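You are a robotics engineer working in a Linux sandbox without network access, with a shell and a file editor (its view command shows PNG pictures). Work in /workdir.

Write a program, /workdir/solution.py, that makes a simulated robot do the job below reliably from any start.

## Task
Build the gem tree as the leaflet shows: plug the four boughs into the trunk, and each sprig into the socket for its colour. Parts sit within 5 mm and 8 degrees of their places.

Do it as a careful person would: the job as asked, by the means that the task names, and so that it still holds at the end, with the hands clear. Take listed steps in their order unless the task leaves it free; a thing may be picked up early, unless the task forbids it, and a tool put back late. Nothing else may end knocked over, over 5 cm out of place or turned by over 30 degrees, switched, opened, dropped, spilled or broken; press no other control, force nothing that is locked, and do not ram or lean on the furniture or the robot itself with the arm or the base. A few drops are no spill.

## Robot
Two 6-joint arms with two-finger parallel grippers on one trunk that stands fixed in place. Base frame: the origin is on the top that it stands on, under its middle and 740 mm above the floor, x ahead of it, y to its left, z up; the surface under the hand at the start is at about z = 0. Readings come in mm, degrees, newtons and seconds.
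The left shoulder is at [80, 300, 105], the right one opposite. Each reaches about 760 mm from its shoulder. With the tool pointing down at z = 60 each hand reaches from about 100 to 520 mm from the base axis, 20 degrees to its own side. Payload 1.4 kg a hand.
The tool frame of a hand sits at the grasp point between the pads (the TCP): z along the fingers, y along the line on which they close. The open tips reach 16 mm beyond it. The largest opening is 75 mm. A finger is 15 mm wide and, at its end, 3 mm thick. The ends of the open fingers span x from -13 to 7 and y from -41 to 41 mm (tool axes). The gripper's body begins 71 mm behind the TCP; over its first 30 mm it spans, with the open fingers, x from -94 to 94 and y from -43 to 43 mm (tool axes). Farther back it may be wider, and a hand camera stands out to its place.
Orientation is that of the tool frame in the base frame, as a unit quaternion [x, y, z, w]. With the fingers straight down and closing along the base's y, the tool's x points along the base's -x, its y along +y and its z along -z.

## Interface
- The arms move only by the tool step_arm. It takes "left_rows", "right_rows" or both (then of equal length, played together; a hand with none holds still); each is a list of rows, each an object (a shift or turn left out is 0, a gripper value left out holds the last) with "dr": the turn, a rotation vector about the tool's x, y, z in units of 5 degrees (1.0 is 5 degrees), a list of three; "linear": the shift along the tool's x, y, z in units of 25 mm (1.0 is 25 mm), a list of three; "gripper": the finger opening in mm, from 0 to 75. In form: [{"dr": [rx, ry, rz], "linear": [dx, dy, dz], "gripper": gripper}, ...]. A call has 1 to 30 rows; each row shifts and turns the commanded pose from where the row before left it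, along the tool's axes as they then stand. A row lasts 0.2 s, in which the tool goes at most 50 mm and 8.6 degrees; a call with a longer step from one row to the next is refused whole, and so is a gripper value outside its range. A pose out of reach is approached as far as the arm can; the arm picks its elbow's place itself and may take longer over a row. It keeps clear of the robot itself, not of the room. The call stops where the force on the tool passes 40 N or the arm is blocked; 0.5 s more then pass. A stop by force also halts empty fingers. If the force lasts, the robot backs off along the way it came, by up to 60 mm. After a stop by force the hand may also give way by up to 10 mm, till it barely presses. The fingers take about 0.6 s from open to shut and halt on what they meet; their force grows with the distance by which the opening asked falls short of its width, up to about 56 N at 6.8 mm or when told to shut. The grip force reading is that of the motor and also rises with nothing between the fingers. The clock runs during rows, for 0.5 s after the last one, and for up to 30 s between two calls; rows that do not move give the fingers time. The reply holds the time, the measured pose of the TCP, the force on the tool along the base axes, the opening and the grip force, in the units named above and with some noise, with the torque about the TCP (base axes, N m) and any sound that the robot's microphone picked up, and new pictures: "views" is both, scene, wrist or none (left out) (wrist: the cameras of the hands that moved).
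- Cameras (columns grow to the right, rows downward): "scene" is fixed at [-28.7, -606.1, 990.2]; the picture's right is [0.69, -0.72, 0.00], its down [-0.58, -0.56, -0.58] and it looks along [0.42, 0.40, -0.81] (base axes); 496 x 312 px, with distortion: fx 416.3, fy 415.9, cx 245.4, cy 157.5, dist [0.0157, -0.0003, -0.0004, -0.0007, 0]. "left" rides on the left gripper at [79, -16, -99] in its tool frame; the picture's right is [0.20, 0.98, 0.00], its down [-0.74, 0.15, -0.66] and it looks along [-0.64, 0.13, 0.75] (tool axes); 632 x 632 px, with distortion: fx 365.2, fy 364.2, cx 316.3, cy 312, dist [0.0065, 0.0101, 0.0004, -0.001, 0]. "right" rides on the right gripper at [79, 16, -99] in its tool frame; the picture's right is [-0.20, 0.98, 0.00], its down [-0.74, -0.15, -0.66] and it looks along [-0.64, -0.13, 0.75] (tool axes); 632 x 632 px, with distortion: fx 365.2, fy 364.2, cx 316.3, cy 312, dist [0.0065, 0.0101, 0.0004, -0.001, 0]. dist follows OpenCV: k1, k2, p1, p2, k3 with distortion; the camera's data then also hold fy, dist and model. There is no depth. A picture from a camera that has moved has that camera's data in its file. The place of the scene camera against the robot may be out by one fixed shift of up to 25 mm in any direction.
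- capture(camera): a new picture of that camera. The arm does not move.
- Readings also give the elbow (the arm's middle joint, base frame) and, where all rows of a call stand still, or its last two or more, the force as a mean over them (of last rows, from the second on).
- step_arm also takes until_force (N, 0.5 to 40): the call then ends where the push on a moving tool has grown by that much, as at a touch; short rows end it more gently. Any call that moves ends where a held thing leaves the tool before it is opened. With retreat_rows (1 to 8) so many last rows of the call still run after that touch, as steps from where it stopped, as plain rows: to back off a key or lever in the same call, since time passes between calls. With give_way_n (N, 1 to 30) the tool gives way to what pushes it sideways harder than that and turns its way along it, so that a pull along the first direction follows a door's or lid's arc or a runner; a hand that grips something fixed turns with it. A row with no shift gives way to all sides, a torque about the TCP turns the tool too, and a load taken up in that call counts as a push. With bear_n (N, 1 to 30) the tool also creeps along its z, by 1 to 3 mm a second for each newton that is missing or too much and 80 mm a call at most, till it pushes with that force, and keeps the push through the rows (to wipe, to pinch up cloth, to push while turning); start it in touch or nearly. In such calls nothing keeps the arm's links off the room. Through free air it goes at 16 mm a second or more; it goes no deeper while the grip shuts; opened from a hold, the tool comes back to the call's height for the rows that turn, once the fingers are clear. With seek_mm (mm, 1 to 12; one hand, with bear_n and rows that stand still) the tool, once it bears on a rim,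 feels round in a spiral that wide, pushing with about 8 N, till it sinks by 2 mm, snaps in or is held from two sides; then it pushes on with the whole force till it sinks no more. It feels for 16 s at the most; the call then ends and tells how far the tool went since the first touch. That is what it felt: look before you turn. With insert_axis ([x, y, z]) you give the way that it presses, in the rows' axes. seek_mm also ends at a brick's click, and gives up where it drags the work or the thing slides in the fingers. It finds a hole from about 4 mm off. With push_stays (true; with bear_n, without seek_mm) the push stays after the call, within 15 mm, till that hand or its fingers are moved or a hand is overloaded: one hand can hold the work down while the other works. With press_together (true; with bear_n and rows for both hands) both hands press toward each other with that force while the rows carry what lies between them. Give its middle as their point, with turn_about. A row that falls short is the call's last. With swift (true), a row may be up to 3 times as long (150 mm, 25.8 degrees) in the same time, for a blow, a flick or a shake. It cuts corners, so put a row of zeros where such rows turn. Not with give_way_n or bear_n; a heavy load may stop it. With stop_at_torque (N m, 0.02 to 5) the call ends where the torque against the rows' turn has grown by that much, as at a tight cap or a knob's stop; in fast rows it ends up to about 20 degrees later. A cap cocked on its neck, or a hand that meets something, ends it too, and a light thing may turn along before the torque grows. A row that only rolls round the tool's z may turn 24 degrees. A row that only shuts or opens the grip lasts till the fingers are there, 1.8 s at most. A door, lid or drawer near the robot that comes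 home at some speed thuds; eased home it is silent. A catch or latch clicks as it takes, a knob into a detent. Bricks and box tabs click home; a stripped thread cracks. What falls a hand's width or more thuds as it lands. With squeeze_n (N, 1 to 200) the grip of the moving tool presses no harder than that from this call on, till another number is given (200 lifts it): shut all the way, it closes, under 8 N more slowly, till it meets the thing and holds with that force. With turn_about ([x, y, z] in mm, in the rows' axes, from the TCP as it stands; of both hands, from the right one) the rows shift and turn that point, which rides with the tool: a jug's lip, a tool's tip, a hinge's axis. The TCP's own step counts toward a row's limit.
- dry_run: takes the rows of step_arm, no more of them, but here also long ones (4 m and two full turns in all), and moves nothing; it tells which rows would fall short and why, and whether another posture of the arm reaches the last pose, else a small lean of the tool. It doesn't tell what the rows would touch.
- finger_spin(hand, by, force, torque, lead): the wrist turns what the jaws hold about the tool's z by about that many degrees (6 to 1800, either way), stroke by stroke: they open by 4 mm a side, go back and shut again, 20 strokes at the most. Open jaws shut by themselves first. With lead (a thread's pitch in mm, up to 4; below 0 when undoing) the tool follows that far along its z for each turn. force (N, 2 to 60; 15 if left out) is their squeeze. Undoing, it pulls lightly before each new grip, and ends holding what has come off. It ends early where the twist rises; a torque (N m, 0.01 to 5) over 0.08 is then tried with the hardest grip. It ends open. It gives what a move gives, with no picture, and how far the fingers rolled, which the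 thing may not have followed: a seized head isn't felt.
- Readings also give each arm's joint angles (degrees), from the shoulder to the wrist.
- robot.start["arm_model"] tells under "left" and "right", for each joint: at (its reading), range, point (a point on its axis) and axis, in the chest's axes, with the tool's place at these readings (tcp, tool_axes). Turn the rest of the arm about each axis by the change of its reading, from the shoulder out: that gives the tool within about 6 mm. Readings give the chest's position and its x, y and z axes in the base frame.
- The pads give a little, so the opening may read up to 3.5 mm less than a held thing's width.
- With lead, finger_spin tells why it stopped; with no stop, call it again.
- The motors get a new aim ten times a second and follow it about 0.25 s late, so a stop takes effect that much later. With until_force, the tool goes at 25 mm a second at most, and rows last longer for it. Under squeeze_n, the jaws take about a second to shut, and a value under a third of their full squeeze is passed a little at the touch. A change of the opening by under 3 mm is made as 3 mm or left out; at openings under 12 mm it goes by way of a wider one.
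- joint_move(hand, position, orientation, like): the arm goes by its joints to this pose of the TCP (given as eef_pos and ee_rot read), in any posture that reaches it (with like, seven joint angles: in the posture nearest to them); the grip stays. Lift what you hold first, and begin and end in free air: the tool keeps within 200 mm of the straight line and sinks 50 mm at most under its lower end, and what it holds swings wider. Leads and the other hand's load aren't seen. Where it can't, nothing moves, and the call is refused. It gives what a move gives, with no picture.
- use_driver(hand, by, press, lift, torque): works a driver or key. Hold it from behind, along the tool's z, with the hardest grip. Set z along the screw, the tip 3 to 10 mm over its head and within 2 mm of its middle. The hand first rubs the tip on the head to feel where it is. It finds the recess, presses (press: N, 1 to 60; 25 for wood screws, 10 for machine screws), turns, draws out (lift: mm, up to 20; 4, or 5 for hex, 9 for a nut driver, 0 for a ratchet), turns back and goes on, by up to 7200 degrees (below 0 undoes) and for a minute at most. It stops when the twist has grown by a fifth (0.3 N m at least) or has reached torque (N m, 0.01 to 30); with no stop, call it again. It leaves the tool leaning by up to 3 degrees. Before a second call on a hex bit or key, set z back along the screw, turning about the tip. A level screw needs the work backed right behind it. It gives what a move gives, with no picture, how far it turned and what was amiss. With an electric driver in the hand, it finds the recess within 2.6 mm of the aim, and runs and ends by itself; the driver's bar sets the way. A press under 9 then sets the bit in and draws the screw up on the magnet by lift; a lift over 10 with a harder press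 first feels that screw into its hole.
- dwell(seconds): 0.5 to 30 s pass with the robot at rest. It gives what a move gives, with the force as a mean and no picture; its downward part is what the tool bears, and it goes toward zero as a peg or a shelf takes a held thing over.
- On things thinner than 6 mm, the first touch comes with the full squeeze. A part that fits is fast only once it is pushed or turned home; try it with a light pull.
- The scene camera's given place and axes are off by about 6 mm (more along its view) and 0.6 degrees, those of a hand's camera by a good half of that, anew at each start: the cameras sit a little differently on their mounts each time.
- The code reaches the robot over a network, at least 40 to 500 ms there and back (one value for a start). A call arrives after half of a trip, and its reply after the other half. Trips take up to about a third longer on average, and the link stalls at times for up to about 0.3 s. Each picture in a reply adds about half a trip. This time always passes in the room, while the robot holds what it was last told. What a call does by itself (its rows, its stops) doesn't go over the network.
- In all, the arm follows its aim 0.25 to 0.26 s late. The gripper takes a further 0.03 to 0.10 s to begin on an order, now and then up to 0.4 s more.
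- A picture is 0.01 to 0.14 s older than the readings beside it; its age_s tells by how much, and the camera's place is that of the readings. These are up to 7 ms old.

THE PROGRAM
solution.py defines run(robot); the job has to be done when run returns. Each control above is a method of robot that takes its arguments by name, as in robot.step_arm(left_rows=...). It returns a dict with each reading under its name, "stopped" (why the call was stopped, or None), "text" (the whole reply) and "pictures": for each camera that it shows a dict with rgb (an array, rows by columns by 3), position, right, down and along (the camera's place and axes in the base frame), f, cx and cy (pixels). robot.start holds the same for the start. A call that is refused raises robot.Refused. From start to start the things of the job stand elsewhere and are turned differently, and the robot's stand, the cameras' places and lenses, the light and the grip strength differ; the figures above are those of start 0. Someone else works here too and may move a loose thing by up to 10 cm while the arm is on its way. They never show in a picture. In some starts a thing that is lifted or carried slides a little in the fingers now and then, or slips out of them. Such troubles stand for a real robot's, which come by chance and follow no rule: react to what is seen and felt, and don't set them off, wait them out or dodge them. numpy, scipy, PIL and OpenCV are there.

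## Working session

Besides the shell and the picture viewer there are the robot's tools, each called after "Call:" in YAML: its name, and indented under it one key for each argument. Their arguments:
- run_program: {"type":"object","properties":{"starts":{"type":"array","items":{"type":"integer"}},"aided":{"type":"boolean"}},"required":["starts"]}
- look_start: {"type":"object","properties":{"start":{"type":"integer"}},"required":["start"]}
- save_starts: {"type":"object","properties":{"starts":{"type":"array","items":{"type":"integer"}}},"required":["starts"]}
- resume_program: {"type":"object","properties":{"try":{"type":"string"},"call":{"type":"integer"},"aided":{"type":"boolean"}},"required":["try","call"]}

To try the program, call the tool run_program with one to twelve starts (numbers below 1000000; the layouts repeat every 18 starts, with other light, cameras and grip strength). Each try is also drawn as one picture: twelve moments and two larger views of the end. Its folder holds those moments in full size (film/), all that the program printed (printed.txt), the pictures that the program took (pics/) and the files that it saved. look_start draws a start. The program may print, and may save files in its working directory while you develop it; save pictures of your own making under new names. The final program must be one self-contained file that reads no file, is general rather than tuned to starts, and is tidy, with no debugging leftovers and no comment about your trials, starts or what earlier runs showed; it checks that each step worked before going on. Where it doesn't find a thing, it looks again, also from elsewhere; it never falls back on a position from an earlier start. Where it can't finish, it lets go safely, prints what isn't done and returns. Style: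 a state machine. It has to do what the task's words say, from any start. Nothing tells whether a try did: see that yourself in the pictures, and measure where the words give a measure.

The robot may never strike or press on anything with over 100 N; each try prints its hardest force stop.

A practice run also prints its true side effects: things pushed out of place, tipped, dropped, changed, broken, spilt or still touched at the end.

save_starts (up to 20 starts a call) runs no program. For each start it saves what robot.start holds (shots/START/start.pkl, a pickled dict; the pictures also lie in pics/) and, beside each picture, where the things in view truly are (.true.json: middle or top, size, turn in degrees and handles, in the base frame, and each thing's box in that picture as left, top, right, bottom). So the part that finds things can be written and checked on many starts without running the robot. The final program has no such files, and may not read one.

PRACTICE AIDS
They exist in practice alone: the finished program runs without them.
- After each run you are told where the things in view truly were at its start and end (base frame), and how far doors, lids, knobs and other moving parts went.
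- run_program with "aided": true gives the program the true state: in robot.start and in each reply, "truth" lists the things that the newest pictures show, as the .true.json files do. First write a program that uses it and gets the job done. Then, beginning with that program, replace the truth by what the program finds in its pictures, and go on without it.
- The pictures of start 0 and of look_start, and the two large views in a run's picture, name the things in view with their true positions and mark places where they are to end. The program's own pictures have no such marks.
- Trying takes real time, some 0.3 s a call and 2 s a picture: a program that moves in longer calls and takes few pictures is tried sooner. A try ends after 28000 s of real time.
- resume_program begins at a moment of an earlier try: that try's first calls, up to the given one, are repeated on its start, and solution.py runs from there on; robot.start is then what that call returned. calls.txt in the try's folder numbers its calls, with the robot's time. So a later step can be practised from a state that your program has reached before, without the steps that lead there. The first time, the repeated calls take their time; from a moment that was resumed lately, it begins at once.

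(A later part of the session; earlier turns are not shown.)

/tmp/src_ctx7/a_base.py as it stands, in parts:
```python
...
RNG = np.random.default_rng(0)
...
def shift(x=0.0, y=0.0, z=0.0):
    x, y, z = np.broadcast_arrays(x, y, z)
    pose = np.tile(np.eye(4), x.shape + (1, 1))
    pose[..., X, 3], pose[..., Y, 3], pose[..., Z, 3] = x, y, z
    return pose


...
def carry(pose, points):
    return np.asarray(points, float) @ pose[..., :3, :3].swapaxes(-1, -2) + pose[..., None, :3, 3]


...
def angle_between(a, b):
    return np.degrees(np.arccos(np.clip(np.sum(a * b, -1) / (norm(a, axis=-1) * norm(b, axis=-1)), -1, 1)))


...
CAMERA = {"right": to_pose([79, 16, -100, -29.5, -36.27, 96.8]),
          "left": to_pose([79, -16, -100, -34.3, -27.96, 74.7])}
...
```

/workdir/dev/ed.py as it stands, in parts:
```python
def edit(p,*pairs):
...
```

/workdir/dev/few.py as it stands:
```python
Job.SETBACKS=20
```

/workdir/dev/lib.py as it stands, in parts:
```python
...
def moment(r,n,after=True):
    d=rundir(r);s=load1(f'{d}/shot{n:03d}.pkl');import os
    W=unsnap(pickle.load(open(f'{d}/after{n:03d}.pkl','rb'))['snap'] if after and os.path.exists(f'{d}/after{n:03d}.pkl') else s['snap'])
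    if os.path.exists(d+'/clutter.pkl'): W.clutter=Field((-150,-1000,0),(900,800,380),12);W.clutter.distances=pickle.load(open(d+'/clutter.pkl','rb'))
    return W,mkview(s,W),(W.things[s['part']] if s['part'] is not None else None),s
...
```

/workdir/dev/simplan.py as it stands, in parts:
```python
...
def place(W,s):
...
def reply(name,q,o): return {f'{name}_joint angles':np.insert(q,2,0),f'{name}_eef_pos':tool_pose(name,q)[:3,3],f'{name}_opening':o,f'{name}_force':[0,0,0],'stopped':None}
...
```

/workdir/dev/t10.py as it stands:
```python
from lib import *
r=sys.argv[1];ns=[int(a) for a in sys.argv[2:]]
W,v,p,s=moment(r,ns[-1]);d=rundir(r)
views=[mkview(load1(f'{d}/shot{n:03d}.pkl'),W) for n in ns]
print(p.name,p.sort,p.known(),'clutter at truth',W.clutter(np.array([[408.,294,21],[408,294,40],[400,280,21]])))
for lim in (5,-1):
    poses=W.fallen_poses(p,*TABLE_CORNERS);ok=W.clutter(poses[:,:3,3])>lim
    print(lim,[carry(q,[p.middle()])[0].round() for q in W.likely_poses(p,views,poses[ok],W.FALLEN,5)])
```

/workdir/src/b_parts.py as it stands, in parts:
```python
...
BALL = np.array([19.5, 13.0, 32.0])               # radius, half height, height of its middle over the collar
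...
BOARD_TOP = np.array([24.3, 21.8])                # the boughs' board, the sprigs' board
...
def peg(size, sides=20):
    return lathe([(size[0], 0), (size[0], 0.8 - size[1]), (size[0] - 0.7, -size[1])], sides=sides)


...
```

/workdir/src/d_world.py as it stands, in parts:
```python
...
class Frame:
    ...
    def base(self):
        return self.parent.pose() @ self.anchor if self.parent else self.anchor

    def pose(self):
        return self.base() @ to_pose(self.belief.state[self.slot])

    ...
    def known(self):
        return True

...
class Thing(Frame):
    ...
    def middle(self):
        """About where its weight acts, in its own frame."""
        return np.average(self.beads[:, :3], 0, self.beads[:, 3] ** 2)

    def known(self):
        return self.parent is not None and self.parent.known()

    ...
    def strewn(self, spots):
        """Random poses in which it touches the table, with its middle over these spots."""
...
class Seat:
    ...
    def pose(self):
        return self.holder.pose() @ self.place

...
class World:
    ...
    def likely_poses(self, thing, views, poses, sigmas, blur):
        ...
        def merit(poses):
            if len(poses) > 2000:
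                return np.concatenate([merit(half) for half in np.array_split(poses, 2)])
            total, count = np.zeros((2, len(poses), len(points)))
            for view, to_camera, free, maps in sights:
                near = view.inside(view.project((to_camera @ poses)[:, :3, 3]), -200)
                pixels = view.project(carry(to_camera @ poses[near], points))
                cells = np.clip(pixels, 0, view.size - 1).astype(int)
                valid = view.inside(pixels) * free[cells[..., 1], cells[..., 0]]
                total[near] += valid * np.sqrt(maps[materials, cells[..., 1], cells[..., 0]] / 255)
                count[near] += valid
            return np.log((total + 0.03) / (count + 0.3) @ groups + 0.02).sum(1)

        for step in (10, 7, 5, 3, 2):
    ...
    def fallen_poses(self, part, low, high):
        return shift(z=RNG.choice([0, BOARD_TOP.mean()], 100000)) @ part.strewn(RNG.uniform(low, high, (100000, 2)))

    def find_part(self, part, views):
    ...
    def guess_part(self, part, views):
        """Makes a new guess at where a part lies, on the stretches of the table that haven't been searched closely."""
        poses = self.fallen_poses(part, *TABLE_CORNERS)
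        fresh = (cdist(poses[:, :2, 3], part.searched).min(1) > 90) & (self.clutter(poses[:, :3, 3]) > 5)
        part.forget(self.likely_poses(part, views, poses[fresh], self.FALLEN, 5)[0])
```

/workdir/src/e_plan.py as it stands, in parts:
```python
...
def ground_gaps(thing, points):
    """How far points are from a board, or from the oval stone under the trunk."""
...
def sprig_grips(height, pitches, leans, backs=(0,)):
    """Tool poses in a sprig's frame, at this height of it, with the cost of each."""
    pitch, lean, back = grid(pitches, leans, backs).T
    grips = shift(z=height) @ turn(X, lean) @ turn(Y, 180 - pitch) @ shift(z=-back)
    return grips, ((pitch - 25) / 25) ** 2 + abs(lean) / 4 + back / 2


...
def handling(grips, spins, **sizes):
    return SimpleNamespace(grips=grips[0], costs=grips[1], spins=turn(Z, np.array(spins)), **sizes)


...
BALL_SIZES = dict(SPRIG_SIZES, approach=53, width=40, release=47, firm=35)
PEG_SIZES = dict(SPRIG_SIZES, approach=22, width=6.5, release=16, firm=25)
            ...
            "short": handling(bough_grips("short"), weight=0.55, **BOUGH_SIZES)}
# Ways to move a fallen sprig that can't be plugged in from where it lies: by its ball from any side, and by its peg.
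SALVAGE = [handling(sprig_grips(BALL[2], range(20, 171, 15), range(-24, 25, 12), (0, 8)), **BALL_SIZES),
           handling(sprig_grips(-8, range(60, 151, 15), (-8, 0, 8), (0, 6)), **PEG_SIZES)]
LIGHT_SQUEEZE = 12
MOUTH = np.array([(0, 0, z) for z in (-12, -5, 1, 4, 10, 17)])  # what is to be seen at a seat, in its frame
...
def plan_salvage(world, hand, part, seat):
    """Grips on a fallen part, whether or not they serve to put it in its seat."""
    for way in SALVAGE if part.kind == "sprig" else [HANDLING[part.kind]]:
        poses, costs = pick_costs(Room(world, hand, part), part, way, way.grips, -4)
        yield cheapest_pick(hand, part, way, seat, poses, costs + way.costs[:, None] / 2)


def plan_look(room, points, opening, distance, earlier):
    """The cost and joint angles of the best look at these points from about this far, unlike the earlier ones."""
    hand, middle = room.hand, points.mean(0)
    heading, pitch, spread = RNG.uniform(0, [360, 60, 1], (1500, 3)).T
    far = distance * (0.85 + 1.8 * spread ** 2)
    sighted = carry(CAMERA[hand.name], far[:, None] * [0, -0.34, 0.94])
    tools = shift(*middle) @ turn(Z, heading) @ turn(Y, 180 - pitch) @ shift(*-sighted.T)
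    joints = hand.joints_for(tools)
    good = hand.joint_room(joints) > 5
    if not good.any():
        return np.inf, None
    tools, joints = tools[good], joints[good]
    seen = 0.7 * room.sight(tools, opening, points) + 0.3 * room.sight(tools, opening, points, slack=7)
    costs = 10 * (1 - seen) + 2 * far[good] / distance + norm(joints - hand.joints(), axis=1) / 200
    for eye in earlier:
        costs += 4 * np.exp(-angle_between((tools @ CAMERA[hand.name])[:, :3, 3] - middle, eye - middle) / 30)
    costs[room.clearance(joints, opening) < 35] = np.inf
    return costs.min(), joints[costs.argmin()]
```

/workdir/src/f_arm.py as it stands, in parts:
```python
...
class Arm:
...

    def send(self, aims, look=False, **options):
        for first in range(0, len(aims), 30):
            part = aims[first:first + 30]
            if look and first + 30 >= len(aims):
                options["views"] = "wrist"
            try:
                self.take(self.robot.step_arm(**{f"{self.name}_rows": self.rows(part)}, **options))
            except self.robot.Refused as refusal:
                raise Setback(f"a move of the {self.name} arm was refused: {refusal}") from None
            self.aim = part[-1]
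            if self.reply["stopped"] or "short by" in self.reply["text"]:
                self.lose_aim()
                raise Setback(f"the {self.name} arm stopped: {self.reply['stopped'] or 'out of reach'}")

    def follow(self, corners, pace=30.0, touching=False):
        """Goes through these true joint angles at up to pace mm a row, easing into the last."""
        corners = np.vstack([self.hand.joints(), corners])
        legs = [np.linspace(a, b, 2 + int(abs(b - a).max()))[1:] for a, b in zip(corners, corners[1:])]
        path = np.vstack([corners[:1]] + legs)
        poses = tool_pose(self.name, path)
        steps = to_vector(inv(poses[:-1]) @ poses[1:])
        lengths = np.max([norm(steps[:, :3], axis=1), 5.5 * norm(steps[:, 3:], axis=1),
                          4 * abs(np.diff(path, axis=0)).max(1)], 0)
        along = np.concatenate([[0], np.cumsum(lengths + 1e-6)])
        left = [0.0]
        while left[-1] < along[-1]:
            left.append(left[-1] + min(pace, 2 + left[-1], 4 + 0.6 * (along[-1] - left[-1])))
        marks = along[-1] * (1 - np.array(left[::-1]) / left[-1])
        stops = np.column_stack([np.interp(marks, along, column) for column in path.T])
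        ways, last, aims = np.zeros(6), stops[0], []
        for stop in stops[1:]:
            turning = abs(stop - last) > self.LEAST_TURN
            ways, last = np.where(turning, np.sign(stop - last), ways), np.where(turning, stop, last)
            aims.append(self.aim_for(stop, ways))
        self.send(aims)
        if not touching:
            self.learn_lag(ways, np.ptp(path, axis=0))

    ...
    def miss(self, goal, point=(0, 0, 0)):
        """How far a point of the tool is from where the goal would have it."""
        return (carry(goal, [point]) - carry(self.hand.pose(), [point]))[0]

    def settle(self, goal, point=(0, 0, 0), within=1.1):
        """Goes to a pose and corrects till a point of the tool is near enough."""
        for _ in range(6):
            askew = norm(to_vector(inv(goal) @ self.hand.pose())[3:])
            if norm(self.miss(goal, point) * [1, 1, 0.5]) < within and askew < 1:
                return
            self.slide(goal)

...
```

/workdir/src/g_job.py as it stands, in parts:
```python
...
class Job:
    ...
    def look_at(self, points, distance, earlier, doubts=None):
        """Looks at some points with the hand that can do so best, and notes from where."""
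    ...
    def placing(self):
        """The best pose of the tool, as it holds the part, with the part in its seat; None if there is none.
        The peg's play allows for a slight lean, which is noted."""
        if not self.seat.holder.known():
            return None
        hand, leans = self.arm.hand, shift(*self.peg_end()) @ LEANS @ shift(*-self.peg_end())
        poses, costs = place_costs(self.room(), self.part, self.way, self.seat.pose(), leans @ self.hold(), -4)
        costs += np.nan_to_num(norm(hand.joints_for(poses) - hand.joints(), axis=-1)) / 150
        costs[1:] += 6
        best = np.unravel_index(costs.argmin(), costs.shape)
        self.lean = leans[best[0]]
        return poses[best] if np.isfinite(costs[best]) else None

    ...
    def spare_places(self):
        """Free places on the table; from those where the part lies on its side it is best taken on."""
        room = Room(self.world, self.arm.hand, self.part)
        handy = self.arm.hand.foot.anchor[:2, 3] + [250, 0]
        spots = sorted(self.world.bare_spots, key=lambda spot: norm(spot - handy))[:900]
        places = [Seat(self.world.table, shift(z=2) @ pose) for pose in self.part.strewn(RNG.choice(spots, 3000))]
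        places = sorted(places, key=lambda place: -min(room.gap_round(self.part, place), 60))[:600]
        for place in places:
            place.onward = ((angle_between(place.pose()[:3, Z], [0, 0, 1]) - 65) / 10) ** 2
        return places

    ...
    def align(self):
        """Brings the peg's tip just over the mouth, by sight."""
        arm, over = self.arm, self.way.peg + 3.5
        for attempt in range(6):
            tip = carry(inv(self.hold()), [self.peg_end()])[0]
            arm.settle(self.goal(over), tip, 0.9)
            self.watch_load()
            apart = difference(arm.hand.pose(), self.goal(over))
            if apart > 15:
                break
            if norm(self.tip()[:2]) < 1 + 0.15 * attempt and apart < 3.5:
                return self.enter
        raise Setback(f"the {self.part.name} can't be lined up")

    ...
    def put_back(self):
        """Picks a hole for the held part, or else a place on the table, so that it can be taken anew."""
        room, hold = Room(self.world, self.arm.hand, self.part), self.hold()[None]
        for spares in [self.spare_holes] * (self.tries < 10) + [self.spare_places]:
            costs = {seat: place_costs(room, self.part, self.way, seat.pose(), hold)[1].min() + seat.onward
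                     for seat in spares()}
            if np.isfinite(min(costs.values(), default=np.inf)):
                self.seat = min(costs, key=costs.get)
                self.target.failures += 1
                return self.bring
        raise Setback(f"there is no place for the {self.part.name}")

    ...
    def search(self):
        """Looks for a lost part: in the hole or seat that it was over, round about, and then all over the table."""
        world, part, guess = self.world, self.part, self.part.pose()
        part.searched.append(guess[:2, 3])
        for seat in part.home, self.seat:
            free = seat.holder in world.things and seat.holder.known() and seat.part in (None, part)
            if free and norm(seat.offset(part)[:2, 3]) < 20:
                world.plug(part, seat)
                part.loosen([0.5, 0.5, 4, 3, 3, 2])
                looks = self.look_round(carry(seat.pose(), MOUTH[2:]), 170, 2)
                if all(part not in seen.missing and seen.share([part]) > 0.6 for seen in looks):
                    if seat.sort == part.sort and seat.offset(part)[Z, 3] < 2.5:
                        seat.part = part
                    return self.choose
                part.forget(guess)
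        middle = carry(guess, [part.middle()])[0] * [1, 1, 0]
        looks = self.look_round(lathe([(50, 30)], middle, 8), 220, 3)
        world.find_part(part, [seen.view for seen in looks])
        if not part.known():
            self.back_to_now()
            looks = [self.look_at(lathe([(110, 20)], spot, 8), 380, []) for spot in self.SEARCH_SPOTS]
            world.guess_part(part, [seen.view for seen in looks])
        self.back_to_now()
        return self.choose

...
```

```bash
cd /workdir; cat dev/ed.py; cat > /tmp/e.py <<'E'
import sys;sys.path.insert(0,'dev')
from ed import edit
edit('src/f_arm.py',
("""    def send(self, aims, look=False, **options):
        for first""","""    def pressing(self):
        return norm(self.reply[f"{self.name}_force"]) > 8

    def send(self, aims, look=False, **options):
        aims = [*np.linspace(self.aim, aims[0], 2 + int(abs(aims[0] - self.aim).max() / 2))[1:-1], *aims]
        for first"""),
("        if not touching:\n            self.learn_lag","        if not touching and not self.pressing():\n            self.learn_lag"),
("""Goes to a pose and corrects till a point of the tool is near enough.""","""Goes to a pose and corrects till a point of the tool is near enough, or something is in the way."""),
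("            if norm(self.miss(goal, point) * [1, 1, 0.5]) < within and askew < 1:","            if self.pressing() or (norm(self.miss(goal, point) * [1, 1, 0.5]) < within and askew < 1):"),
)
edit('src/e_plan.py',
("""# Ways to move a fallen sprig that can't be plugged in from where it lies: by its ball from any side, and by its peg.
SALVAGE = [handling(sprig_grips(BALL[2], range(20, 171, 15), range(-24, 25, 12), (0, 8)), **BALL_SIZES),
           handling(sprig_grips(-8, range(60, 151, 15), (-8, 0, 8), (0, 6)), **PEG_SIZES)]
""","""# Ways to move a fallen sprig that can't be plugged in from where it lies.
BY_BALL = handling(sprig_grips(BALL[2], range(20, 171, 15), range(-24, 25, 12), (0, 8)), **BALL_SIZES)
BY_PEG = handling(sprig_grips(-8, range(60, 151, 15), (-8, 0, 8), (0, 6)), **PEG_SIZES)
"""),
("for way in SALVAGE if part","for way in [BY_BALL, BY_PEG] if part"),
('''unlike the earlier ones."""
    hand, middle''','''unlike the earlier ones.
    What lies low is best seen from above."""
    hand, middle'''),
("""    for eye in earlier:
        costs += 4 * np.exp(-angle_between((tools @ CAMERA[hand.name])[:, :3, 3] - middle, eye - middle) / 30)
""","""    to_eyes = (tools @ CAMERA[hand.name])[:, :3, 3] - middle
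    costs += np.exp(-middle[Z] / 50) * (angle_between(to_eyes, [0, 0, 1]) / 30) ** 2
    for eye in earlier:
        costs += 4 * np.exp(-angle_between(to_eyes, eye - middle) / 30)
"""),
)
edit('src/g_job.py',
("""        if not self.seat.holder.known():
            return None
""","""        if not self.seat.holder.known() or (self.way is BY_PEG and self.seat.holder is not self.world.table):
            return None
"""),
("[self.spare_holes] * (self.tries < 10) +","[self.spare_holes] * (self.tries < 10 and self.way is not BY_PEG) +"),
("""            place.onward = ((angle_between(place.pose()[:3, Z], [0, 0, 1]) - 65) / 10) ** 2
""","""            tilt = angle_between(place.pose()[:3, Z], [0, 0, 1])
            place.onward = ((tilt - 65) / 10) ** 2 + (norm(place.pose()[:2, 3] - handy) / 120) ** 2
"""),
("            looks = [self.look_at(lathe","            looks += [self.look_at(lathe"),
("            if apart > 15:\n","            if apart > 15 or arm.pressing():\n"),
)
edit('src/d_world.py',
("""        return shift(z=RNG.choice([0, BOARD_TOP.mean()], 100000)) @ part.strewn(RNG.uniform(low, high, (100000, 2)))
""","""        \"\"\"Random poses of a part that lies on the table, or on a board or the stone.\"\"\"
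        spots, heights = RNG.uniform([*low, 0], [*high, 0], (100000, 3)), RNG.choice([0, BOARD_TOP.mean()], 100000)
        raised = np.any([ground_gaps(base, spots) < 30 for base in self.bases if base.known()], 0)
        return shift(z=raised * heights) @ part.strewn(spots[:, :2])
"""),
)
E
python3 /tmp/e.py; ./build.sh; cd dev; python3 t10.py 024:81 142 143 144 145 146 147 148 149 150 151 152 153 154; cat simall.sh; cat simplan.py | head -70
```

```text
def edit(p,*pairs):
    p='/workdir/'+p;s=open(p).read()
    for a,b in pairs:
        if isinstance(a,tuple):
            i=s.index(a[0]);j=s.index(a[1],i) if a[1] else len(s);s=s[:i]+b+s[j:]
        else:
            assert s.count(a)==1,(p,a,s.count(a));s=s.replace(a,b)
    open(p,'w').write(s)
2139 solution.py
sprig 7 False clutter at truth [50.   50.48 64.  ]
5 [array([551.,  44.,  43.]), array([558., -15.,  36.]), array([393., 287.,  35.]), array([535.,  -7.,  52.])]
-1 [array([550.,  44.,  43.]), array([557., -17.,  48.])]
cd /workdir/dev; export OMP_NUM_THREADS=1 OPENBLAS_NUM_THREADS=1; (timeout 570 python3 simplan.py 0 1 2 3 4 5 6 7 8 > /tmp/a.txt 2>&1 &  timeout 570 python3 simplan.py 9 10 11 12 13 14 15 16 17 > /tmp/b.txt 2>&1; wait); cat /tmp/a.txt /tmp/b.txt | cut -c1-330
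from lib import *
from layouts import L
from col import COL
def place(W,s):
    tr,b,sp=L[s];Z6=np.zeros(6);t=tr[0]
    W.trunk.put(W.table,shift(*t['centre'][:2])@turn(Z,t['yaw']),Z6)
    l=[x for x in b if 'long' in x['name']][0];yaw=l['yaw']+90;R=turn(Z,yaw)[:2,:2]
    ls=np.array([x['centre'][:2] for x in b if 'long' in x['name']]);ss=np.array([x['centre'][:2] for x in b if 'short' in x['name']])
    c=ls.mean(0)+R@[40.9,0] if len(ls)==2 else ss.mean(0)-R@[40.9,0]
    W.bough_board.put(W.table,shift(*c)@turn(Z,yaw),Z6)
    y=[x for x in sp if 'yellow' in x['name']][0];W.sprig_board.put(W.table,shift(*y['centre'][:2])@turn(Z,y['yaw']+90),Z6)
    for p,ij in zip(W.sprigs,SPRIG_HOLES): p.sort=COL[tuple(np.rint(ij/60).astype(int))];p.name=GEMS[p.sort]+' sprig'
    F=Field((-150,-1000,0),(900,800,380),12);C=F.cells;x0=max(t['centre'][0]+105,y['centre'][0]+165)
    solid=(abs(C[...,1]-t['centre'][1]-130)<210)&(C[...,0]>x0)&(C[...,2]<np.minimum(60+1.8*(C[...,0]-x0),300))
    solid|=(abs(C[...,1]-y['centre'][1]-220)<85)&(abs(C[...,0]-370)<100)&(C[...,2]<100)
    W.clutter=F.fill(solid);W.bare_spots=grid(range(150,400,12),range(-600,300,12))
def reply(name,q,o): return {f'{name}_joint angles':np.insert(q,2,0),f'{name}_eef_pos':tool_pose(name,q)[:3,3],f'{name}_opening':o,f'{name}_force':[0,0,0],'stopped':None}
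class Rob:
    def __init__(s):
        s.start={'arm_model':{n:{'at':np.insert(LOOKOUT,2,0)} for n in SIDE}}
        for n in SIDE: s.start.update(reply(n,LOOKOUT,75))
J=[]
def send(self,aims,look=False,**o):
    self.aim=aims[-1];self.take(reply(self.name,aims[-1].copy(),self.grip or J[-1].way.width))
Arm.send=send;Arm.FRICTION=np.zeros(6);Arm.SOFTNESS=np.zeros(6);Arm.learn_lag=lambda *a:None
def pic(j,self):
    v=View.__new__(View);v.focal=np.array([365.,365]);v.centre=np.array([316.,316]);v.size=np.array([632,632]);v.hand,v.reading,v.blinds=self.hand,self.hand.reading,robot_pieces(self.hand,[a for a in j.arms if a is not self][0].hand);return v
Job.view=pic
def obs(self,view,doubts=None):
    m=Matcher(view,self.things);sk=m.draw();d=np.bincount(sk.owner,sk.weights,len(m.things));a=Agreement(zip(m.things,np.c_[d,d]));a.missing=[];a.gems={};a.view=view;return a
World.observe=obs;World.learn_colours=lambda *a:None;Job.tip_doubt=lambda s:0
OUT=[]
_pp=plan_picks
def plan_picks(*a,**k):
    for p in _pp(*a,**k): PL.append(p);yield p
PL=[];import lib;lib.plan_picks=plan_picks
_r=Job.reach
def reach(self):
    c=[p.cost for p in PL if p.grip is self.grip][0];PL.clear();OUT.append(f' {self.arm.name[0]}{c:.0f}'+('T' if self.part.kind!='sprig' and self.grip[0,3]>70 else '')+('' if self.seat.sort else 'S'));return _r(self)
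Job.reach=reach
_h=Job.post_helper
def ph(self,*p): _h(self,*p);OUT.append(f'({LC[0]:.0f})')
Job.post_helper=ph
_g=Job.goal;Job.goal=lambda s,h:_g(s,max(h,0))
_pl=plan_look;LC=[0]
def pl(*a): r=_pl(*a);LC[0]=r[0];return r
lib.plan_look=pl;lib.print=lambda *a:OUT.append(' {'+a[0][:60]+'}') if 'built' not in a[0] else 0
def sim(s):
    j=Job(Rob());J.append(j);place(j.world,s);j.strayed=[];j.raise_hands=j.study_trunk;j.SETBACKS=4;OUT.clear();t0=time.time();j.run();print(s,''.join(OUT),round(time.time()-t0),flush=True)
if __name__=='__main__':
    for s in sys.argv[1:]: sim(int(s))
```

```bash
cd /workdir/dev; cat > /tmp/q.py <<'E'
import sys;sys.path.insert(0,'/workdir/dev')
from lib import *
W,v,p,s=moment('024:81',154)
print(W.clutter(np.array([[551.,44,43],[558,-15,36],[393,287,35],[535,-7,52],[476,-6,59],[504,165,60],[406,50,65]])))
for y in range(400,-200,-30): print(f'{y:5d}',''.join(' .:#'[int(W.clutter(np.array([[x,y,20.]]))[0]<5)+int(W.clutter(np.array([[x,y,60.]]))[0]<5)+int(W.clutter(np.array([[x,y,120.]]))[0]<5)] for x in range(200,700,10)))
E
python3 /tmp/q.py
```

```text
[  0.     0.    57.     0.    58.    21.58 128.  ]
  400       .:####::::::......                          
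  370        :##:::::::::.....                          
  340        #::::::::::.....                           
  310                                 .:::::::::::######
  280                                 :::###############
  250                                 :::###############
  220                                 :::###############
  190                                  :::##############
  160                                  :::##############
  130                                  :::##############
  100                                  :::##############
   70                                  :::##############
   40                                  :::##############
   10                                  :::##############
  -20                                  :::##############
  -50                                  :::##############
  -80                                   ::::::::::::::::
 -110                                                   
 -140                                                   
 -170                                                   
```

```bash
cd /workdir; cat > /tmp/e.py <<'E'
import sys;sys.path.insert(0,'dev')
from ed import edit
edit('src/d_world.py',
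("""            return np.log((total + 0.03) / (count + 0.3) @ groups + 0.02).sum(1)
""","""            buried = thing in self.parts and self.clutter(poses[:, :3, 3]) < 5
            return np.log((total + 0.03) / (count + 0.3) @ groups + 0.02).sum(1) - 10 * buried
"""),
("""        fresh = (cdist(poses[:, :2, 3], part.searched).min(1) > 90) & (self.clutter(poses[:, :3, 3]) > 5)
""","""        fresh = cdist(poses[:, :2, 3], part.searched).min(1) > 90
"""),
)
E
python3 /tmp/e.py; ./build.sh; cd dev; python3 t10.py 024:81 142 143 144 145 146 147 148 149 150 151 152 153 154;  python3 t10.py 024:81 155 156 157 158 159 160 161 162 163 164 165 166 167
```

```text
2140 solution.py
sprig 7 False clutter at truth [50.   50.48 64.  ]
5 [array([552.,  40.,  42.]), array([390., 286.,  34.]), array([397., 308.,  17.]), array([397., 306.,  23.])]
-1 [array([392., 285.,  33.]), array([403., 313.,  14.]), array([397., 307.,  18.]), array([393., 291.,  27.])]
sprig 7 False clutter at truth [50.   50.48 64.  ]
5 [array([343., 251.,  63.]), array([424., 333.,   6.]), array([410., 316.,  20.]), array([353., 280.,  55.])]
-1 [array([542.,  45.,  39.]), array([540., -11.,  51.]), array([428., 325.,   9.]), array([338., 249.,  66.])]
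```

```bash
cd /workdir; sh dev/simall.sh
```

```text
0  r12(4) r7(6) r6(6) r5(4) r3(4) r3(4) r3(4) r3(5) r8(5) r7(4) r3(4) r3(4) r3(3) r2(3) r7(8) r4(4) r2(3) 43
1  r7(4) r6(6) r6(4) r3(4) r4(3) r3(4) r2(4) r2(4) r7(4) r3(4) r3(3) r3(5) r2(3) r2(4) l5(inf) r4(8) r2(4) 44
2  r13(4) r7(5) r7(4) r4(3) l4(4) r4(4) r4(4) l3(4) l8(5) r6(4) l5(3) r4(3) l3(3) l3(4) r12(4) l4(3) l3(3) 45
3  r6(5) r7S(7) r8(6) r6(4) r3(3) l3(4) r4(4) r4(5) l2(4) l7(4) r6(4) l4(3) r4(3) l2(3) l2(3) r12(4) l4(3) l3(3) 48
4  r9T(4) r12TS(14) l5(4) r6(3) r3(4) l4(4) r4(4) r4(5) l3(4) l8(5) r6(4) l4(3) r4(3) l2(3) l3(3) r13(4) l4(3) l3(3) 51
5  r8(8) r7(8) r9(6) r4(4) r3(7) r2(9) r2(4) r2(4) r6(4) r4(8) r2(5) r3(4) r1(4) r2(8) r4(5) r3(4) r1(5) 37
6  r11(8) r6(7) r4(6) r4(5) r3(13) r3(9) r2(4) r2(5) r6(4) r3(11) r2(6) r2(7) r2(6) r2(7) r7(6) r4(5) r1(6) 34
7  r9(5) r6(5) r7(4) r3(4) l4(4) r3(5) l3(4) l2(4) l7(4) r5(4) l4(3) l4(3) r3(3) l2(4) r10(5) l4(3) l2(3) 50
8  r6(5) r13TS(20)(inf) r4(7) r5(4) r3(3) r4(4) r4(4) l3(4) l2(4) r9(5) l4(4) l3(3) l3(3) l2(3) l2(3) l9(4) r6(3) l2(3) 51
9  r8(5) r6(5) r6(5) r3(3) l4(4) r4(5) l3(4) r3(4) r9(6) l5(4) l5(3) r4(5) r4(3) r4(4) r12(4) r5(3) r4(3) 46
10  r8(8) r5(7) r4(6) r4(5) r3(4) r2(4) r2(8) r2(7) r7(4) r3(10) r3(5) r2(6) r2(5) r1(5) r8(5) r3(4) r2(5) 34
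11  r13(8) r5(8) r6(6) r4(5) r3(8) r2(11) r2(5) r2(5) r6(4) r4(12) r6(5) r3(5) r2(8) r3(5) r4(5) r3(6) r1(6) 33
12  r5(4) r6S(8) r8(7) r7(4) r4(3) l5(3) r5(4) l2(4) l2(5) r7(4) l5(4) l4(3) l4(3) l2(3) l2(3) l14(3) l4(4) l2(3) 50
13  r13(4) r7(5) r6(5) r5(3) r4(5) l3(4) r3(5) l3(4) r7(4) l4(4) l7(3) l4(3) r2(3) l2(3) r7(3) r5(3) r3(3) 54
14  r13(5) r6(5) r6(5) r3(3) r4(3) r3(4) r3(5) r2(5) r7(7) l6(4) r3(4) r4(3) r3(3) r3(3) r6(4) r4(3) r2(4) 42
15  r8(6) r6(5) r6(5) r2(4) r4(4) r4(4) r3(5) r2(4) l6(4) r6(4) r4(3) r4(3) r4(3) r2(3) r7(4) l5(inf) r3(3) 51
16  r7(7) r6(5) r5(4) r3(4) r4(5) r3(6) l3(4) l3(4) r8(7) l4(4) l4(4) l4(3) r3(3) l2(3) r6(4) r5(4) r3(3) 48
17  r7(5) r6(6) r5(4) r3(3) r3(3) r3(3) r2(5) r2(5) r6(6) r5(4) r5(3) r3(4) r3(3) r3(4) r8(4) r4(4) r2(3) 48
```

```bash
cd /workdir; cat > /tmp/e.py <<'E'
import sys;sys.path.insert(0,'dev')
from ed import edit
edit('src/d_world.py',
("self.clutter(poses[:, :3, 3]) < 5","self.clutter(carry(poses, [thing.middle()])[:, 0]) < 10"),
)
E
python3 /tmp/e.py; ./build.sh dev/log.py dev/few.py; cd dev;  python3 t10.py 024:81 142 143 144 145 146 147 148 149 150 151 152 153 154; df -h /workdir | tail -1; free -g | head -2; nproc
```

```text
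2199 solution.py
sprig 7 False clutter at truth [50.   50.48 64.  ]
5 [array([393., 292.,  30.]), array([400., 318.,  13.]), array([400., 311.,  15.])]
-1 [array([393., 291.,  31.]), array([402., 305.,  22.]), array([386., 272.,  43.]), array([399., 311.,  18.])]
/dev/vda        252G   20G   62G  25% /
               total        used        free      shared  buff/cache   available
Mem:               3           0           3           0           0           3
2
```

Call:
run_program:
  starts: [201,202,206,207,211,212,213,215]

```text
start 201: the program ran to its end; ended at 1401 s after 680 calls; force stops 0; side effects: none; picture: runs/025_start201/film.png
truly, at the start (base frame, mm): copper trunk on its stone middle [384.0, -27.0, 100.0], turned -103.0 degrees; long copper bough middle [203.0, -271.0, 36.0], turned -89.0 degrees; long copper bough middle [367.0, -269.0, 36.0], turned -89.0 degrees; short copper bough middle [285.0, -272.0, 37.0], turned 91.0 degrees; short copper bough middle [449.0, -270.0, 37.0], turned 91.0 degrees; yellow citrine sprig middle [278.0, 215.0, 36.0], turned -92.0 degrees; purple amethyst sprig middle [156.0, 220.0, 36.0], turned -92.0 degrees; green aventurine sprig middle [339.0, 212.0, 36.0], turned -92.0 degrees; green aventurine sprig middle [215.0, 157.0, 36.0], turned -92.0 degrees; purple amethyst sprig middle [402.0, 270.0, 36.0], turned -92.0 degrees; green aventurine sprig middle [219.0, 277.0, 36.0], turned -92.0 degrees; green aventurine sprig middle [276.0, 155.0, 36.0], turned -92.0 degrees; red garnet sprig middle [400.0, 210.0, 36.0], turned -92.0 degrees; orange carnelian sprig middle [154.0, 160.0, 36.0], turned -92.0 degrees; orange carnelian sprig middle [341.0, 272.0, 36.0], turned -92.0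 degrees; red garnet sprig middle [217.0, 217.0, 36.0], turned -92.0 degrees
truly, at the end (base frame, mm): copper trunk on its stone middle [384.0, -27.0, 100.0], turned -103.0 degrees; long copper bough middle [399.0, 48.0, 110.0], turned 77.0 degrees; long copper bough middle [366.0, -95.0, 110.0], turned -103.0 degrees; short copper bough middle [445.0, -38.0, 153.0], turned -13.0 degrees; short copper bough middle [319.0, -9.0, 153.0], turned 167.0 degrees; yellow citrine sprig middle [382.0, -24.0, 215.0], turned -121.0 degrees; purple amethyst sprig middle [355.0, -145.0, 146.0], turned -62.0 degrees; green aventurine sprig middle [334.0, -94.0, 157.0], turned -105.0 degrees; green aventurine sprig middle [396.0, -108.0, 157.0], turned -123.0 degrees; purple amethyst sprig middle [410.0, 98.0, 146.0], turned -140.0 degrees; green aventurine sprig middle [431.0, 46.0, 157.0], turned -173.0 degrees; green aventurine sprig middle [369.0, 61.0, 157.0], turned -92.0 degrees; red garnet sprig middle [277.0, 0.0, 191.0], turned -73.0 degrees; orange carnelian sprig middle [437.0, -68.0, 202.0], turned -122.0 degrees; orange carnelian sprig middle [314.0, -40.0, 202.0], turned -143.0 degrees; red garnet sprig middle [487.0, -47.0, 191.0], turned -134.0 degrees
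The gem tree is built.

start 202: the program ran to its end; ended at 1376 s after 703 calls; force stops 0; side effects: none; picture: runs/025_start202/film.png
truly, at the start (base frame, mm): copper trunk on its stone middle [399.0, -33.0, 100.0], turned -106.0 degrees; long copper bough middle [181.0, -266.0, 36.0], turned -97.0 degrees; long copper bough middle [344.0, -287.0, 36.0], turned -97.0 degrees; short copper bough middle [262.0, -278.0, 37.0], turned 83.0 degrees; short copper bough middle [425.0, -299.0, 37.0], turned 83.0 degrees; yellow citrine sprig middle [328.0, 223.0, 36.0], turned -93.0 degrees; purple amethyst sprig middle [207.0, 228.0, 36.0], turned -93.0 degrees; green aventurine sprig middle [389.0, 220.0, 36.0], turned -93.0 degrees; green aventurine sprig middle [265.0, 166.0, 36.0], turned -93.0 degrees; purple amethyst sprig middle [453.0, 278.0, 36.0], turned -93.0 degrees; green aventurine sprig middle [270.0, 286.0, 36.0], turned -93.0 degrees; green aventurine sprig middle [326.0, 163.0, 36.0], turned -93.0 degrees; red garnet sprig middle [450.0, 218.0, 36.0], turned -93.0 degrees; orange carnelian sprig middle [204.0, 168.0, 36.0], turned -93.0 degrees; orange carnelian sprig middle [392.0, 280.0, 36.0], turned -93.0 degrees; red garnet sprig middle [268.0, 226.0, 36.0], turned -93.0 degrees
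truly, at the end (base frame, mm): copper trunk on its stone middle [399.0, -33.0, 100.0], turned -106.0 degrees; long copper bough middle [377.0, -100.0, 110.0], turned -106.0 degrees; long copper bough middle [418.0, 40.0, 110.0], turned 74.0 degrees; short copper bough middle [460.0, -48.0, 153.0], turned -16.0 degrees; short copper bough middle [335.0, -12.0, 153.0], turned 164.0 degrees; yellow citrine sprig middle [398.0, -30.0, 215.0], turned -116.0 degrees; purple amethyst sprig middle [363.0, -150.0, 146.0], turned -64.0 degrees; green aventurine sprig middle [451.0, 37.0, 157.0], turned -76.0 degrees; green aventurine sprig middle [406.0, -115.0, 157.0], turned -126.0 degrees; purple amethyst sprig middle [433.0, 89.0, 146.0], turned -145.0 degrees; green aventurine sprig middle [345.0, -97.0, 157.0], turned -87.0 degrees; green aventurine sprig middle [389.0, 55.0, 157.0], turned -86.0 degrees; red garnet sprig middle [294.0, 0.0, 191.0], turned -77.0 degrees; orange carnelian sprig middle [449.0, -77.0, 202.0], turned -108.0 degrees; orange carnelian sprig middle [329.0, -42.0, 202.0], turned -146.0 degrees; red garnet sprig middle [501.0, -60.0, 191.0], turned -75.0 degrees
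enter: the long bough stands on the rim
The gem tree is built.

start 206: the program ran to its end; ended at 1380 s after 680 calls; force stops 0; side effects: none; picture: runs/025_start206/film.png
truly, at the start (base frame, mm): copper trunk on its stone middle [346.0, -29.0, 100.0], turned -59.0 degrees; long copper bough middle [170.0, -256.0, 36.0], turned -88.0 degrees; long copper bough middle [334.0, -250.0, 36.0], turned -88.0 degrees; short copper bough middle [416.0, -249.0, 37.0], turned 92.0 degrees; yellow citrine sprig middle [328.0, 209.0, 36.0], turned -104.0 degrees; purple amethyst sprig middle [210.0, 239.0, 36.0], turned -104.0 degrees; green aventurine sprig middle [387.0, 194.0, 36.0], turned -104.0 degrees; green aventurine sprig middle [254.0, 166.0, 36.0], turned -104.0 degrees; purple amethyst sprig middle [461.0, 237.0, 36.0], turned -104.0 degrees; green aventurine sprig middle [284.0, 282.0, 36.0], turned -104.0 degrees; green aventurine sprig middle [313.0, 151.0, 36.0], turned -104.0 degrees; red garnet sprig middle [446.0, 178.0, 36.0], turned -104.0 degrees; orange carnelian sprig middle [195.0, 181.0, 36.0], turned -104.0 degrees; orange carnelian sprig middle [402.0, 252.0, 36.0], turned -104.0 degrees; red garnet sprig middle [269.0, 224.0, 36.0], turned -104.0 degrees; orange carnelian sprig middle [343.0, 267.0, 36.0], turned -104.0 degrees
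truly, at the end (base frame, mm): copper trunk on its stone middle [346.0, -29.0, 100.0], turned -59.0 degrees; long copper bough middle [306.0, 35.0, 110.0], turned 121.0 degrees; long copper bough middle [381.0, -91.0, 110.0], turned -59.0 degrees; short copper bough middle [288.0, -61.0, 153.0], turned -149.0 degrees; short copper bough middle [399.0, 5.0, 153.0], turned 31.0 degrees; yellow citrine sprig middle [343.0, -28.0, 215.0], turned -139.0 degrees; purple amethyst sprig middle [407.0, -135.0, 146.0], turned -66.0 degrees; green aventurine sprig middle [330.0, 56.0, 157.0], turned -90.0 degrees; green aventurine sprig middle [411.0, -79.0, 157.0], turned -129.0 degrees; purple amethyst sprig middle [279.0, 79.0, 146.0], turned 161.0 degrees; green aventurine sprig middle [275.0, 24.0, 157.0], turned -180.0 degrees; green aventurine sprig middle [356.0, -112.0, 157.0], turned -127.0 degrees; red garnet sprig middle [436.0, 27.0, 191.0], turned -148.0 degrees; orange carnelian sprig middle [273.0, -34.0, 202.0], turned -150.0 degrees; orange carnelian sprig middle [305.0, -87.0, 202.0], turned -150.0 degrees; red garnet sprig middle [251.0, -83.0, 191.0], turned -101.0 degrees
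push_home: the long bough didn't go home
The gem tree is built.

start 207: the program ran to its end; ended at 1417 s after 657 calls; force stops 0; side effects: none; picture: runs/025_start207/film.png
truly, at the start (base frame, mm): copper trunk on its stone middle [401.0, -120.0, 100.0], turned -72.0 degrees; long copper bough middle [265.0, -404.0, 36.0], turned -84.0 degrees; long copper bough middle [428.0, -387.0, 36.0], turned -84.0 degrees; short copper bough middle [347.0, -398.0, 37.0], turned 96.0 degrees; short copper bough middle [510.0, -380.0, 37.0], turned 96.0 degrees; yellow citrine sprig middle [316.0, 163.0, 36.0], turned -116.0 degrees; purple amethyst sprig middle [207.0, 216.0, 36.0], turned -116.0 degrees; green aventurine sprig middle [371.0, 136.0, 36.0], turned -116.0 degrees; green aventurine sprig middle [235.0, 136.0, 36.0], turned -116.0 degrees; purple amethyst sprig middle [452.0, 163.0, 36.0], turned -116.0 degrees; green aventurine sprig middle [288.0, 243.0, 36.0], turned -116.0 degrees; green aventurine sprig middle [290.0, 109.0, 36.0], turned -116.0 degrees; red garnet sprig middle [426.0, 109.0, 36.0], turned -116.0 degrees; orange carnelian sprig middle [180.0, 163.0, 36.0], turned -116.0 degrees; orange carnelian sprig middle [398.0, 189.0, 36.0], turned -116.0 degrees; red garnet sprig middle [262.0, 189.0, 36.0], turned -116.0 degrees
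truly, at the end (base frame, mm): copper trunk on its stone middle [401.0, -120.0, 100.0], turned -72.0 degrees; long copper bough middle [376.0, -49.0, 110.0], turned 108.0 degrees; long copper bough middle [422.0, -187.0, 110.0], turned -72.0 degrees; short copper bough middle [337.0, -138.0, 153.0], turned -162.0 degrees; short copper bough middle [460.0, -98.0, 153.0], turned 18.0 degrees; yellow citrine sprig middle [399.0, -118.0, 215.0], turned -141.0 degrees; purple amethyst sprig middle [438.0, -236.0, 146.0], turned -164.0 degrees; green aventurine sprig middle [404.0, -33.0, 157.0], turned -92.0 degrees; green aventurine sprig middle [393.0, -203.0, 157.0], turned -132.0 degrees; purple amethyst sprig middle [359.0, 0.0, 146.0], turned 149.0 degrees; green aventurine sprig middle [344.0, -53.0, 157.0], turned 168.0 degrees; green aventurine sprig middle [454.0, -183.0, 157.0], turned -142.0 degrees; red garnet sprig middle [501.0, -84.0, 191.0], turned -132.0 degrees; orange carnelian sprig middle [468.0, -128.0, 202.0], turned -175.0 degrees; orange carnelian sprig middle [448.0, -69.0, 202.0], turned -119.0 degrees; red garnet sprig middle [297.0, -152.0, 191.0], turned -113.0 degrees
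The gem tree is built.

start 211: the program ran to its end; ended at 1738 s after 753 calls; force stops 0; side effects: none; picture: runs/025_start211/film.png
truly, at the start (base frame, mm): copper trunk on its stone middle [350.0, -90.0, 100.0], turned -72.0 degrees; long copper bough middle [363.0, -354.0, 36.0], turned -82.0 degrees; long copper bough middle [525.0, -331.0, 36.0], turned -82.0 degrees; short copper bough middle [444.0, -345.0, 37.0], turned 98.0 degrees; short copper bough middle [606.0, -321.0, 37.0], turned 98.0 degrees; yellow citrine sprig middle [291.0, 119.0, 36.0], turned -92.0 degrees; purple amethyst sprig middle [169.0, 123.0, 36.0], turned -92.0 degrees; green aventurine sprig middle [352.0, 118.0, 36.0], turned -92.0 degrees; green aventurine sprig middle [228.0, 61.0, 36.0], turned -92.0 degrees; purple amethyst sprig middle [415.0, 176.0, 36.0], turned -92.0 degrees; green aventurine sprig middle [232.0, 181.0, 36.0], turned -92.0 degrees; green aventurine sprig middle [289.0, 59.0, 36.0], turned -92.0 degrees; red garnet sprig middle [413.0, 116.0, 36.0], turned -92.0 degrees; orange carnelian sprig middle [167.0, 63.0, 36.0], turned -92.0 degrees; orange carnelian sprig middle [354.0, 178.0, 36.0], turned -92.0 degrees; red garnet sprig middle [230.0, 121.0, 36.0], turned -92.0 degrees
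truly, at the end (base frame, mm): copper trunk on its stone middle [351.0, -90.0, 100.0], turned -72.0 degrees; long copper bough middle [326.0, -18.0, 110.0], turned 108.0 degrees; long copper bough middle [370.0, -158.0, 110.0], turned -72.0 degrees; short copper bough middle [286.0, -108.0, 153.0], turned -162.0 degrees; short copper bough middle [409.0, -69.0, 153.0], turned 18.0 degrees; yellow citrine sprig middle [348.0, -88.0, 215.0], turned -63.0 degrees; purple amethyst sprig middle [385.0, -207.0, 146.0], turned -164.0 degrees; green aventurine sprig middle [402.0, -154.0, 157.0], turned -92.0 degrees; green aventurine sprig middle [341.0, -173.0, 157.0], turned -132.0 degrees; purple amethyst sprig middle [310.0, 31.0, 146.0], turned -114.0 degrees; green aventurine sprig middle [294.0, -22.0, 157.0], turned -93.0 degrees; green aventurine sprig middle [354.0, -3.0, 157.0], turned -82.0 degrees; red garnet sprig middle [245.0, -121.0, 191.0], turned -92.0 degrees; orange carnelian sprig middle [297.0, -136.0, 202.0], turned -123.0 degrees; orange carnelian sprig middle [278.0, -78.0, 202.0], turned -134.0 degrees; red garnet sprig middle [450.0, -56.0, 191.0], turned -103.0 degrees
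hover: the board of boughs isn't where it was
reach: the board of boughs isn't where it was
hover: the board of boughs isn't where it was
The gem tree is built.

start 212: the program ran to its end; ended at 1351 s after 615 calls; force stops 0; side effects: none; picture: runs/025_start212/film.png
truly, at the start (base frame, mm): copper trunk on its stone middle [392.0, -194.0, 100.0], turned -79.0 degrees; long copper bough middle [215.0, -438.0, 36.0], turned -111.0 degrees; long copper bough middle [368.0, -496.0, 36.0], turned -111.0 degrees; short copper bough middle [291.0, -469.0, 37.0], turned 69.0 degrees; short copper bough middle [444.0, -526.0, 37.0], turned 69.0 degrees; yellow citrine sprig middle [266.0, 82.0, 36.0], turned -76.0 degrees; purple amethyst sprig middle [147.0, 53.0, 36.0], turned -76.0 degrees; green aventurine sprig middle [325.0, 96.0, 36.0], turned -76.0 degrees; green aventurine sprig middle [221.0, 9.0, 36.0], turned -76.0 degrees; purple amethyst sprig middle [370.0, 169.0, 36.0], turned -76.0 degrees; green aventurine sprig middle [192.0, 126.0, 36.0], turned -76.0 degrees; green aventurine sprig middle [280.0, 23.0, 36.0], turned -76.0 degrees; red garnet sprig middle [384.0, 111.0, 36.0], turned -76.0 degrees; orange carnelian sprig middle [162.0, -5.0, 36.0], turned -76.0 degrees; orange carnelian sprig middle [311.0, 154.0, 36.0], turned -76.0 degrees; red garnet sprig middle [207.0, 67.0, 36.0], turned -76.0 degrees
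truly, at the end (base frame, mm): copper trunk on its stone middle [392.0, -194.0, 100.0], turned -79.0 degrees; long copper bough middle [376.0, -120.0, 110.0], turned 101.0 degrees; long copper bough middle [403.0, -264.0, 110.0], turned -79.0 degrees; short copper bough middle [453.0, -180.0, 153.0], turned 11.0 degrees; short copper bough middle [326.0, -204.0, 153.0], turned -169.0 degrees; yellow citrine sprig middle [389.0, -192.0, 215.0], turned -119.0 degrees; purple amethyst sprig middle [413.0, -314.0, 146.0], turned 60.0 degrees; green aventurine sprig middle [436.0, -263.0, 157.0], turned -109.0 degrees; green aventurine sprig middle [406.0, -108.0, 157.0], turned -108.0 degrees; purple amethyst sprig middle [366.0, -70.0, 146.0], turned -122.0 degrees; green aventurine sprig middle [373.0, -275.0, 157.0], turned -130.0 degrees; green aventurine sprig middle [343.0, -120.0, 157.0], turned -108.0 degrees; red garnet sprig middle [284.0, -212.0, 191.0], turned -120.0 degrees; orange carnelian sprig middle [457.0, -210.0, 202.0], turned -140.0 degrees; orange carnelian sprig middle [445.0, -149.0, 202.0], turned -98.0 degrees; red garnet sprig middle [495.0, -171.0, 191.0], turned -108.0 degrees
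The gem tree is built.

start 213: the program ran to its end; ended at 1432 s after 616 calls; force stops 0; side effects: none; picture: runs/025_start213/film.png
truly, at the start (base frame, mm): copper trunk on its stone middle [369.0, -125.0, 100.0], turned -99.0 degrees; long copper bough middle [175.0, -385.0, 36.0], turned -90.0 degrees; long copper bough middle [339.0, -385.0, 36.0], turned -90.0 degrees; short copper bough middle [257.0, -387.0, 37.0], turned 90.0 degrees; short copper bough middle [421.0, -387.0, 37.0], turned 90.0 degrees; yellow citrine sprig middle [255.0, 105.0, 36.0], turned -102.0 degrees; purple amethyst sprig middle [135.0, 130.0, 36.0], turned -102.0 degrees; green aventurine sprig middle [314.0, 92.0, 36.0], turned -102.0 degrees; green aventurine sprig middle [182.0, 59.0, 36.0], turned -102.0 degrees; purple amethyst sprig middle [386.0, 138.0, 36.0], turned -102.0 degrees; green aventurine sprig middle [207.0, 176.0, 36.0], turned -102.0 degrees; green aventurine sprig middle [242.0, 46.0, 36.0], turned -102.0 degrees; red garnet sprig middle [374.0, 79.0, 36.0], turned -102.0 degrees; orange carnelian sprig middle [123.0, 71.0, 36.0], turned -102.0 degrees; orange carnelian sprig middle [327.0, 151.0, 36.0], turned -102.0 degrees; red garnet sprig middle [195.0, 117.0, 36.0], turned -102.0 degrees
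truly, at the end (base frame, mm): copper trunk on its stone middle [369.0, -125.0, 100.0], turned -99.0 degrees; long copper bough middle [378.0, -49.0, 110.0], turned 81.0 degrees; long copper bough middle [356.0, -194.0, 110.0], turned -99.0 degrees; short copper bough middle [303.0, -112.0, 153.0], turned 171.0 degrees; short copper bough middle [431.0, -131.0, 153.0], turned -9.0 degrees; yellow citrine sprig middle [367.0, -122.0, 215.0], turned -139.0 degrees; purple amethyst sprig middle [349.0, -245.0, 146.0], turned -150.0 degrees; green aventurine sprig middle [411.0, -48.0, 157.0], turned -117.0 degrees; green aventurine sprig middle [348.0, -39.0, 157.0], turned -128.0 degrees; purple amethyst sprig middle [386.0, 1.0, 146.0], turned -148.0 degrees; green aventurine sprig middle [324.0, -195.0, 157.0], turned 170.0 degrees; green aventurine sprig middle [387.0, -205.0, 157.0], turned -119.0 degrees; red garnet sprig middle [261.0, -106.0, 191.0], turned -58.0 degrees; orange carnelian sprig middle [309.0, -82.0, 202.0], turned -108.0 degrees; orange carnelian sprig middle [425.0, -162.0, 202.0], turned -111.0 degrees; red garnet sprig middle [474.0, -138.0, 191.0], turned -128.0 degrees
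The gem tree is built.

start 215: the program ran to its end; ended at 1288 s after 610 calls; force stops 0; side effects: none; picture: runs/025_start215/film.png
truly, at the start (base frame, mm): copper trunk on its stone middle [347.0, -204.0, 100.0], turned -82.0 degrees; long copper bough middle [153.0, -405.0, 36.0], turned -96.0 degrees; long copper bough middle [316.0, -422.0, 36.0], turned -96.0 degrees; short copper bough middle [235.0, -416.0, 37.0], turned 84.0 degrees; short copper bough middle [398.0, -433.0, 37.0], turned 84.0 degrees; yellow citrine sprig middle [230.0, 18.0, 36.0], turned -104.0 degrees; purple amethyst sprig middle [111.0, 47.0, 36.0], turned -104.0 degrees; green aventurine sprig middle [289.0, 3.0, 36.0], turned -104.0 degrees; green aventurine sprig middle [156.0, -26.0, 36.0], turned -104.0 degrees; purple amethyst sprig middle [362.0, 47.0, 36.0], turned -104.0 degrees; green aventurine sprig middle [185.0, 91.0, 36.0], turned -104.0 degrees; green aventurine sprig middle [215.0, -40.0, 36.0], turned -104.0 degrees; red garnet sprig middle [348.0, -11.0, 36.0], turned -104.0 degrees; orange carnelian sprig middle [97.0, -11.0, 36.0], turned -104.0 degrees; orange carnelian sprig middle [303.0, 62.0, 36.0], turned -104.0 degrees; red garnet sprig middle [170.0, 32.0, 36.0], turned -104.0 degrees
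truly, at the end (base frame, mm): copper trunk on its stone middle [347.0, -204.0, 100.0], turned -82.0 degrees; long copper bough middle [334.0, -129.0, 110.0], turned 98.0 degrees; long copper bough middle [355.0, -274.0, 110.0], turned -82.0 degrees; short copper bough middle [281.0, -211.0, 153.0], turned -172.0 degrees; short copper bough middle [409.0, -192.0, 153.0], turned 8.0 degrees; yellow citrine sprig middle [345.0, -201.0, 215.0], turned -143.0 degrees; purple amethyst sprig middle [363.0, -325.0, 146.0], turned 49.0 degrees; green aventurine sprig middle [365.0, -118.0, 157.0], turned -111.0 degrees; green aventurine sprig middle [302.0, -128.0, 157.0], turned -110.0 degrees; purple amethyst sprig middle [327.0, -78.0, 146.0], turned -123.0 degrees; green aventurine sprig middle [325.0, -284.0, 157.0], turned 137.0 degrees; green aventurine sprig middle [388.0, -275.0, 157.0], turned -152.0 degrees; red garnet sprig middle [238.0, -217.0, 191.0], turned -71.0 degrees; orange carnelian sprig middle [278.0, -180.0, 202.0], turned 118.0 degrees; orange carnelian sprig middle [287.0, -241.0, 202.0], turned -142.0 degrees; red garnet sprig middle [451.0, -186.0, 191.0], turned 129.0 degrees
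The gem tree is built.
```

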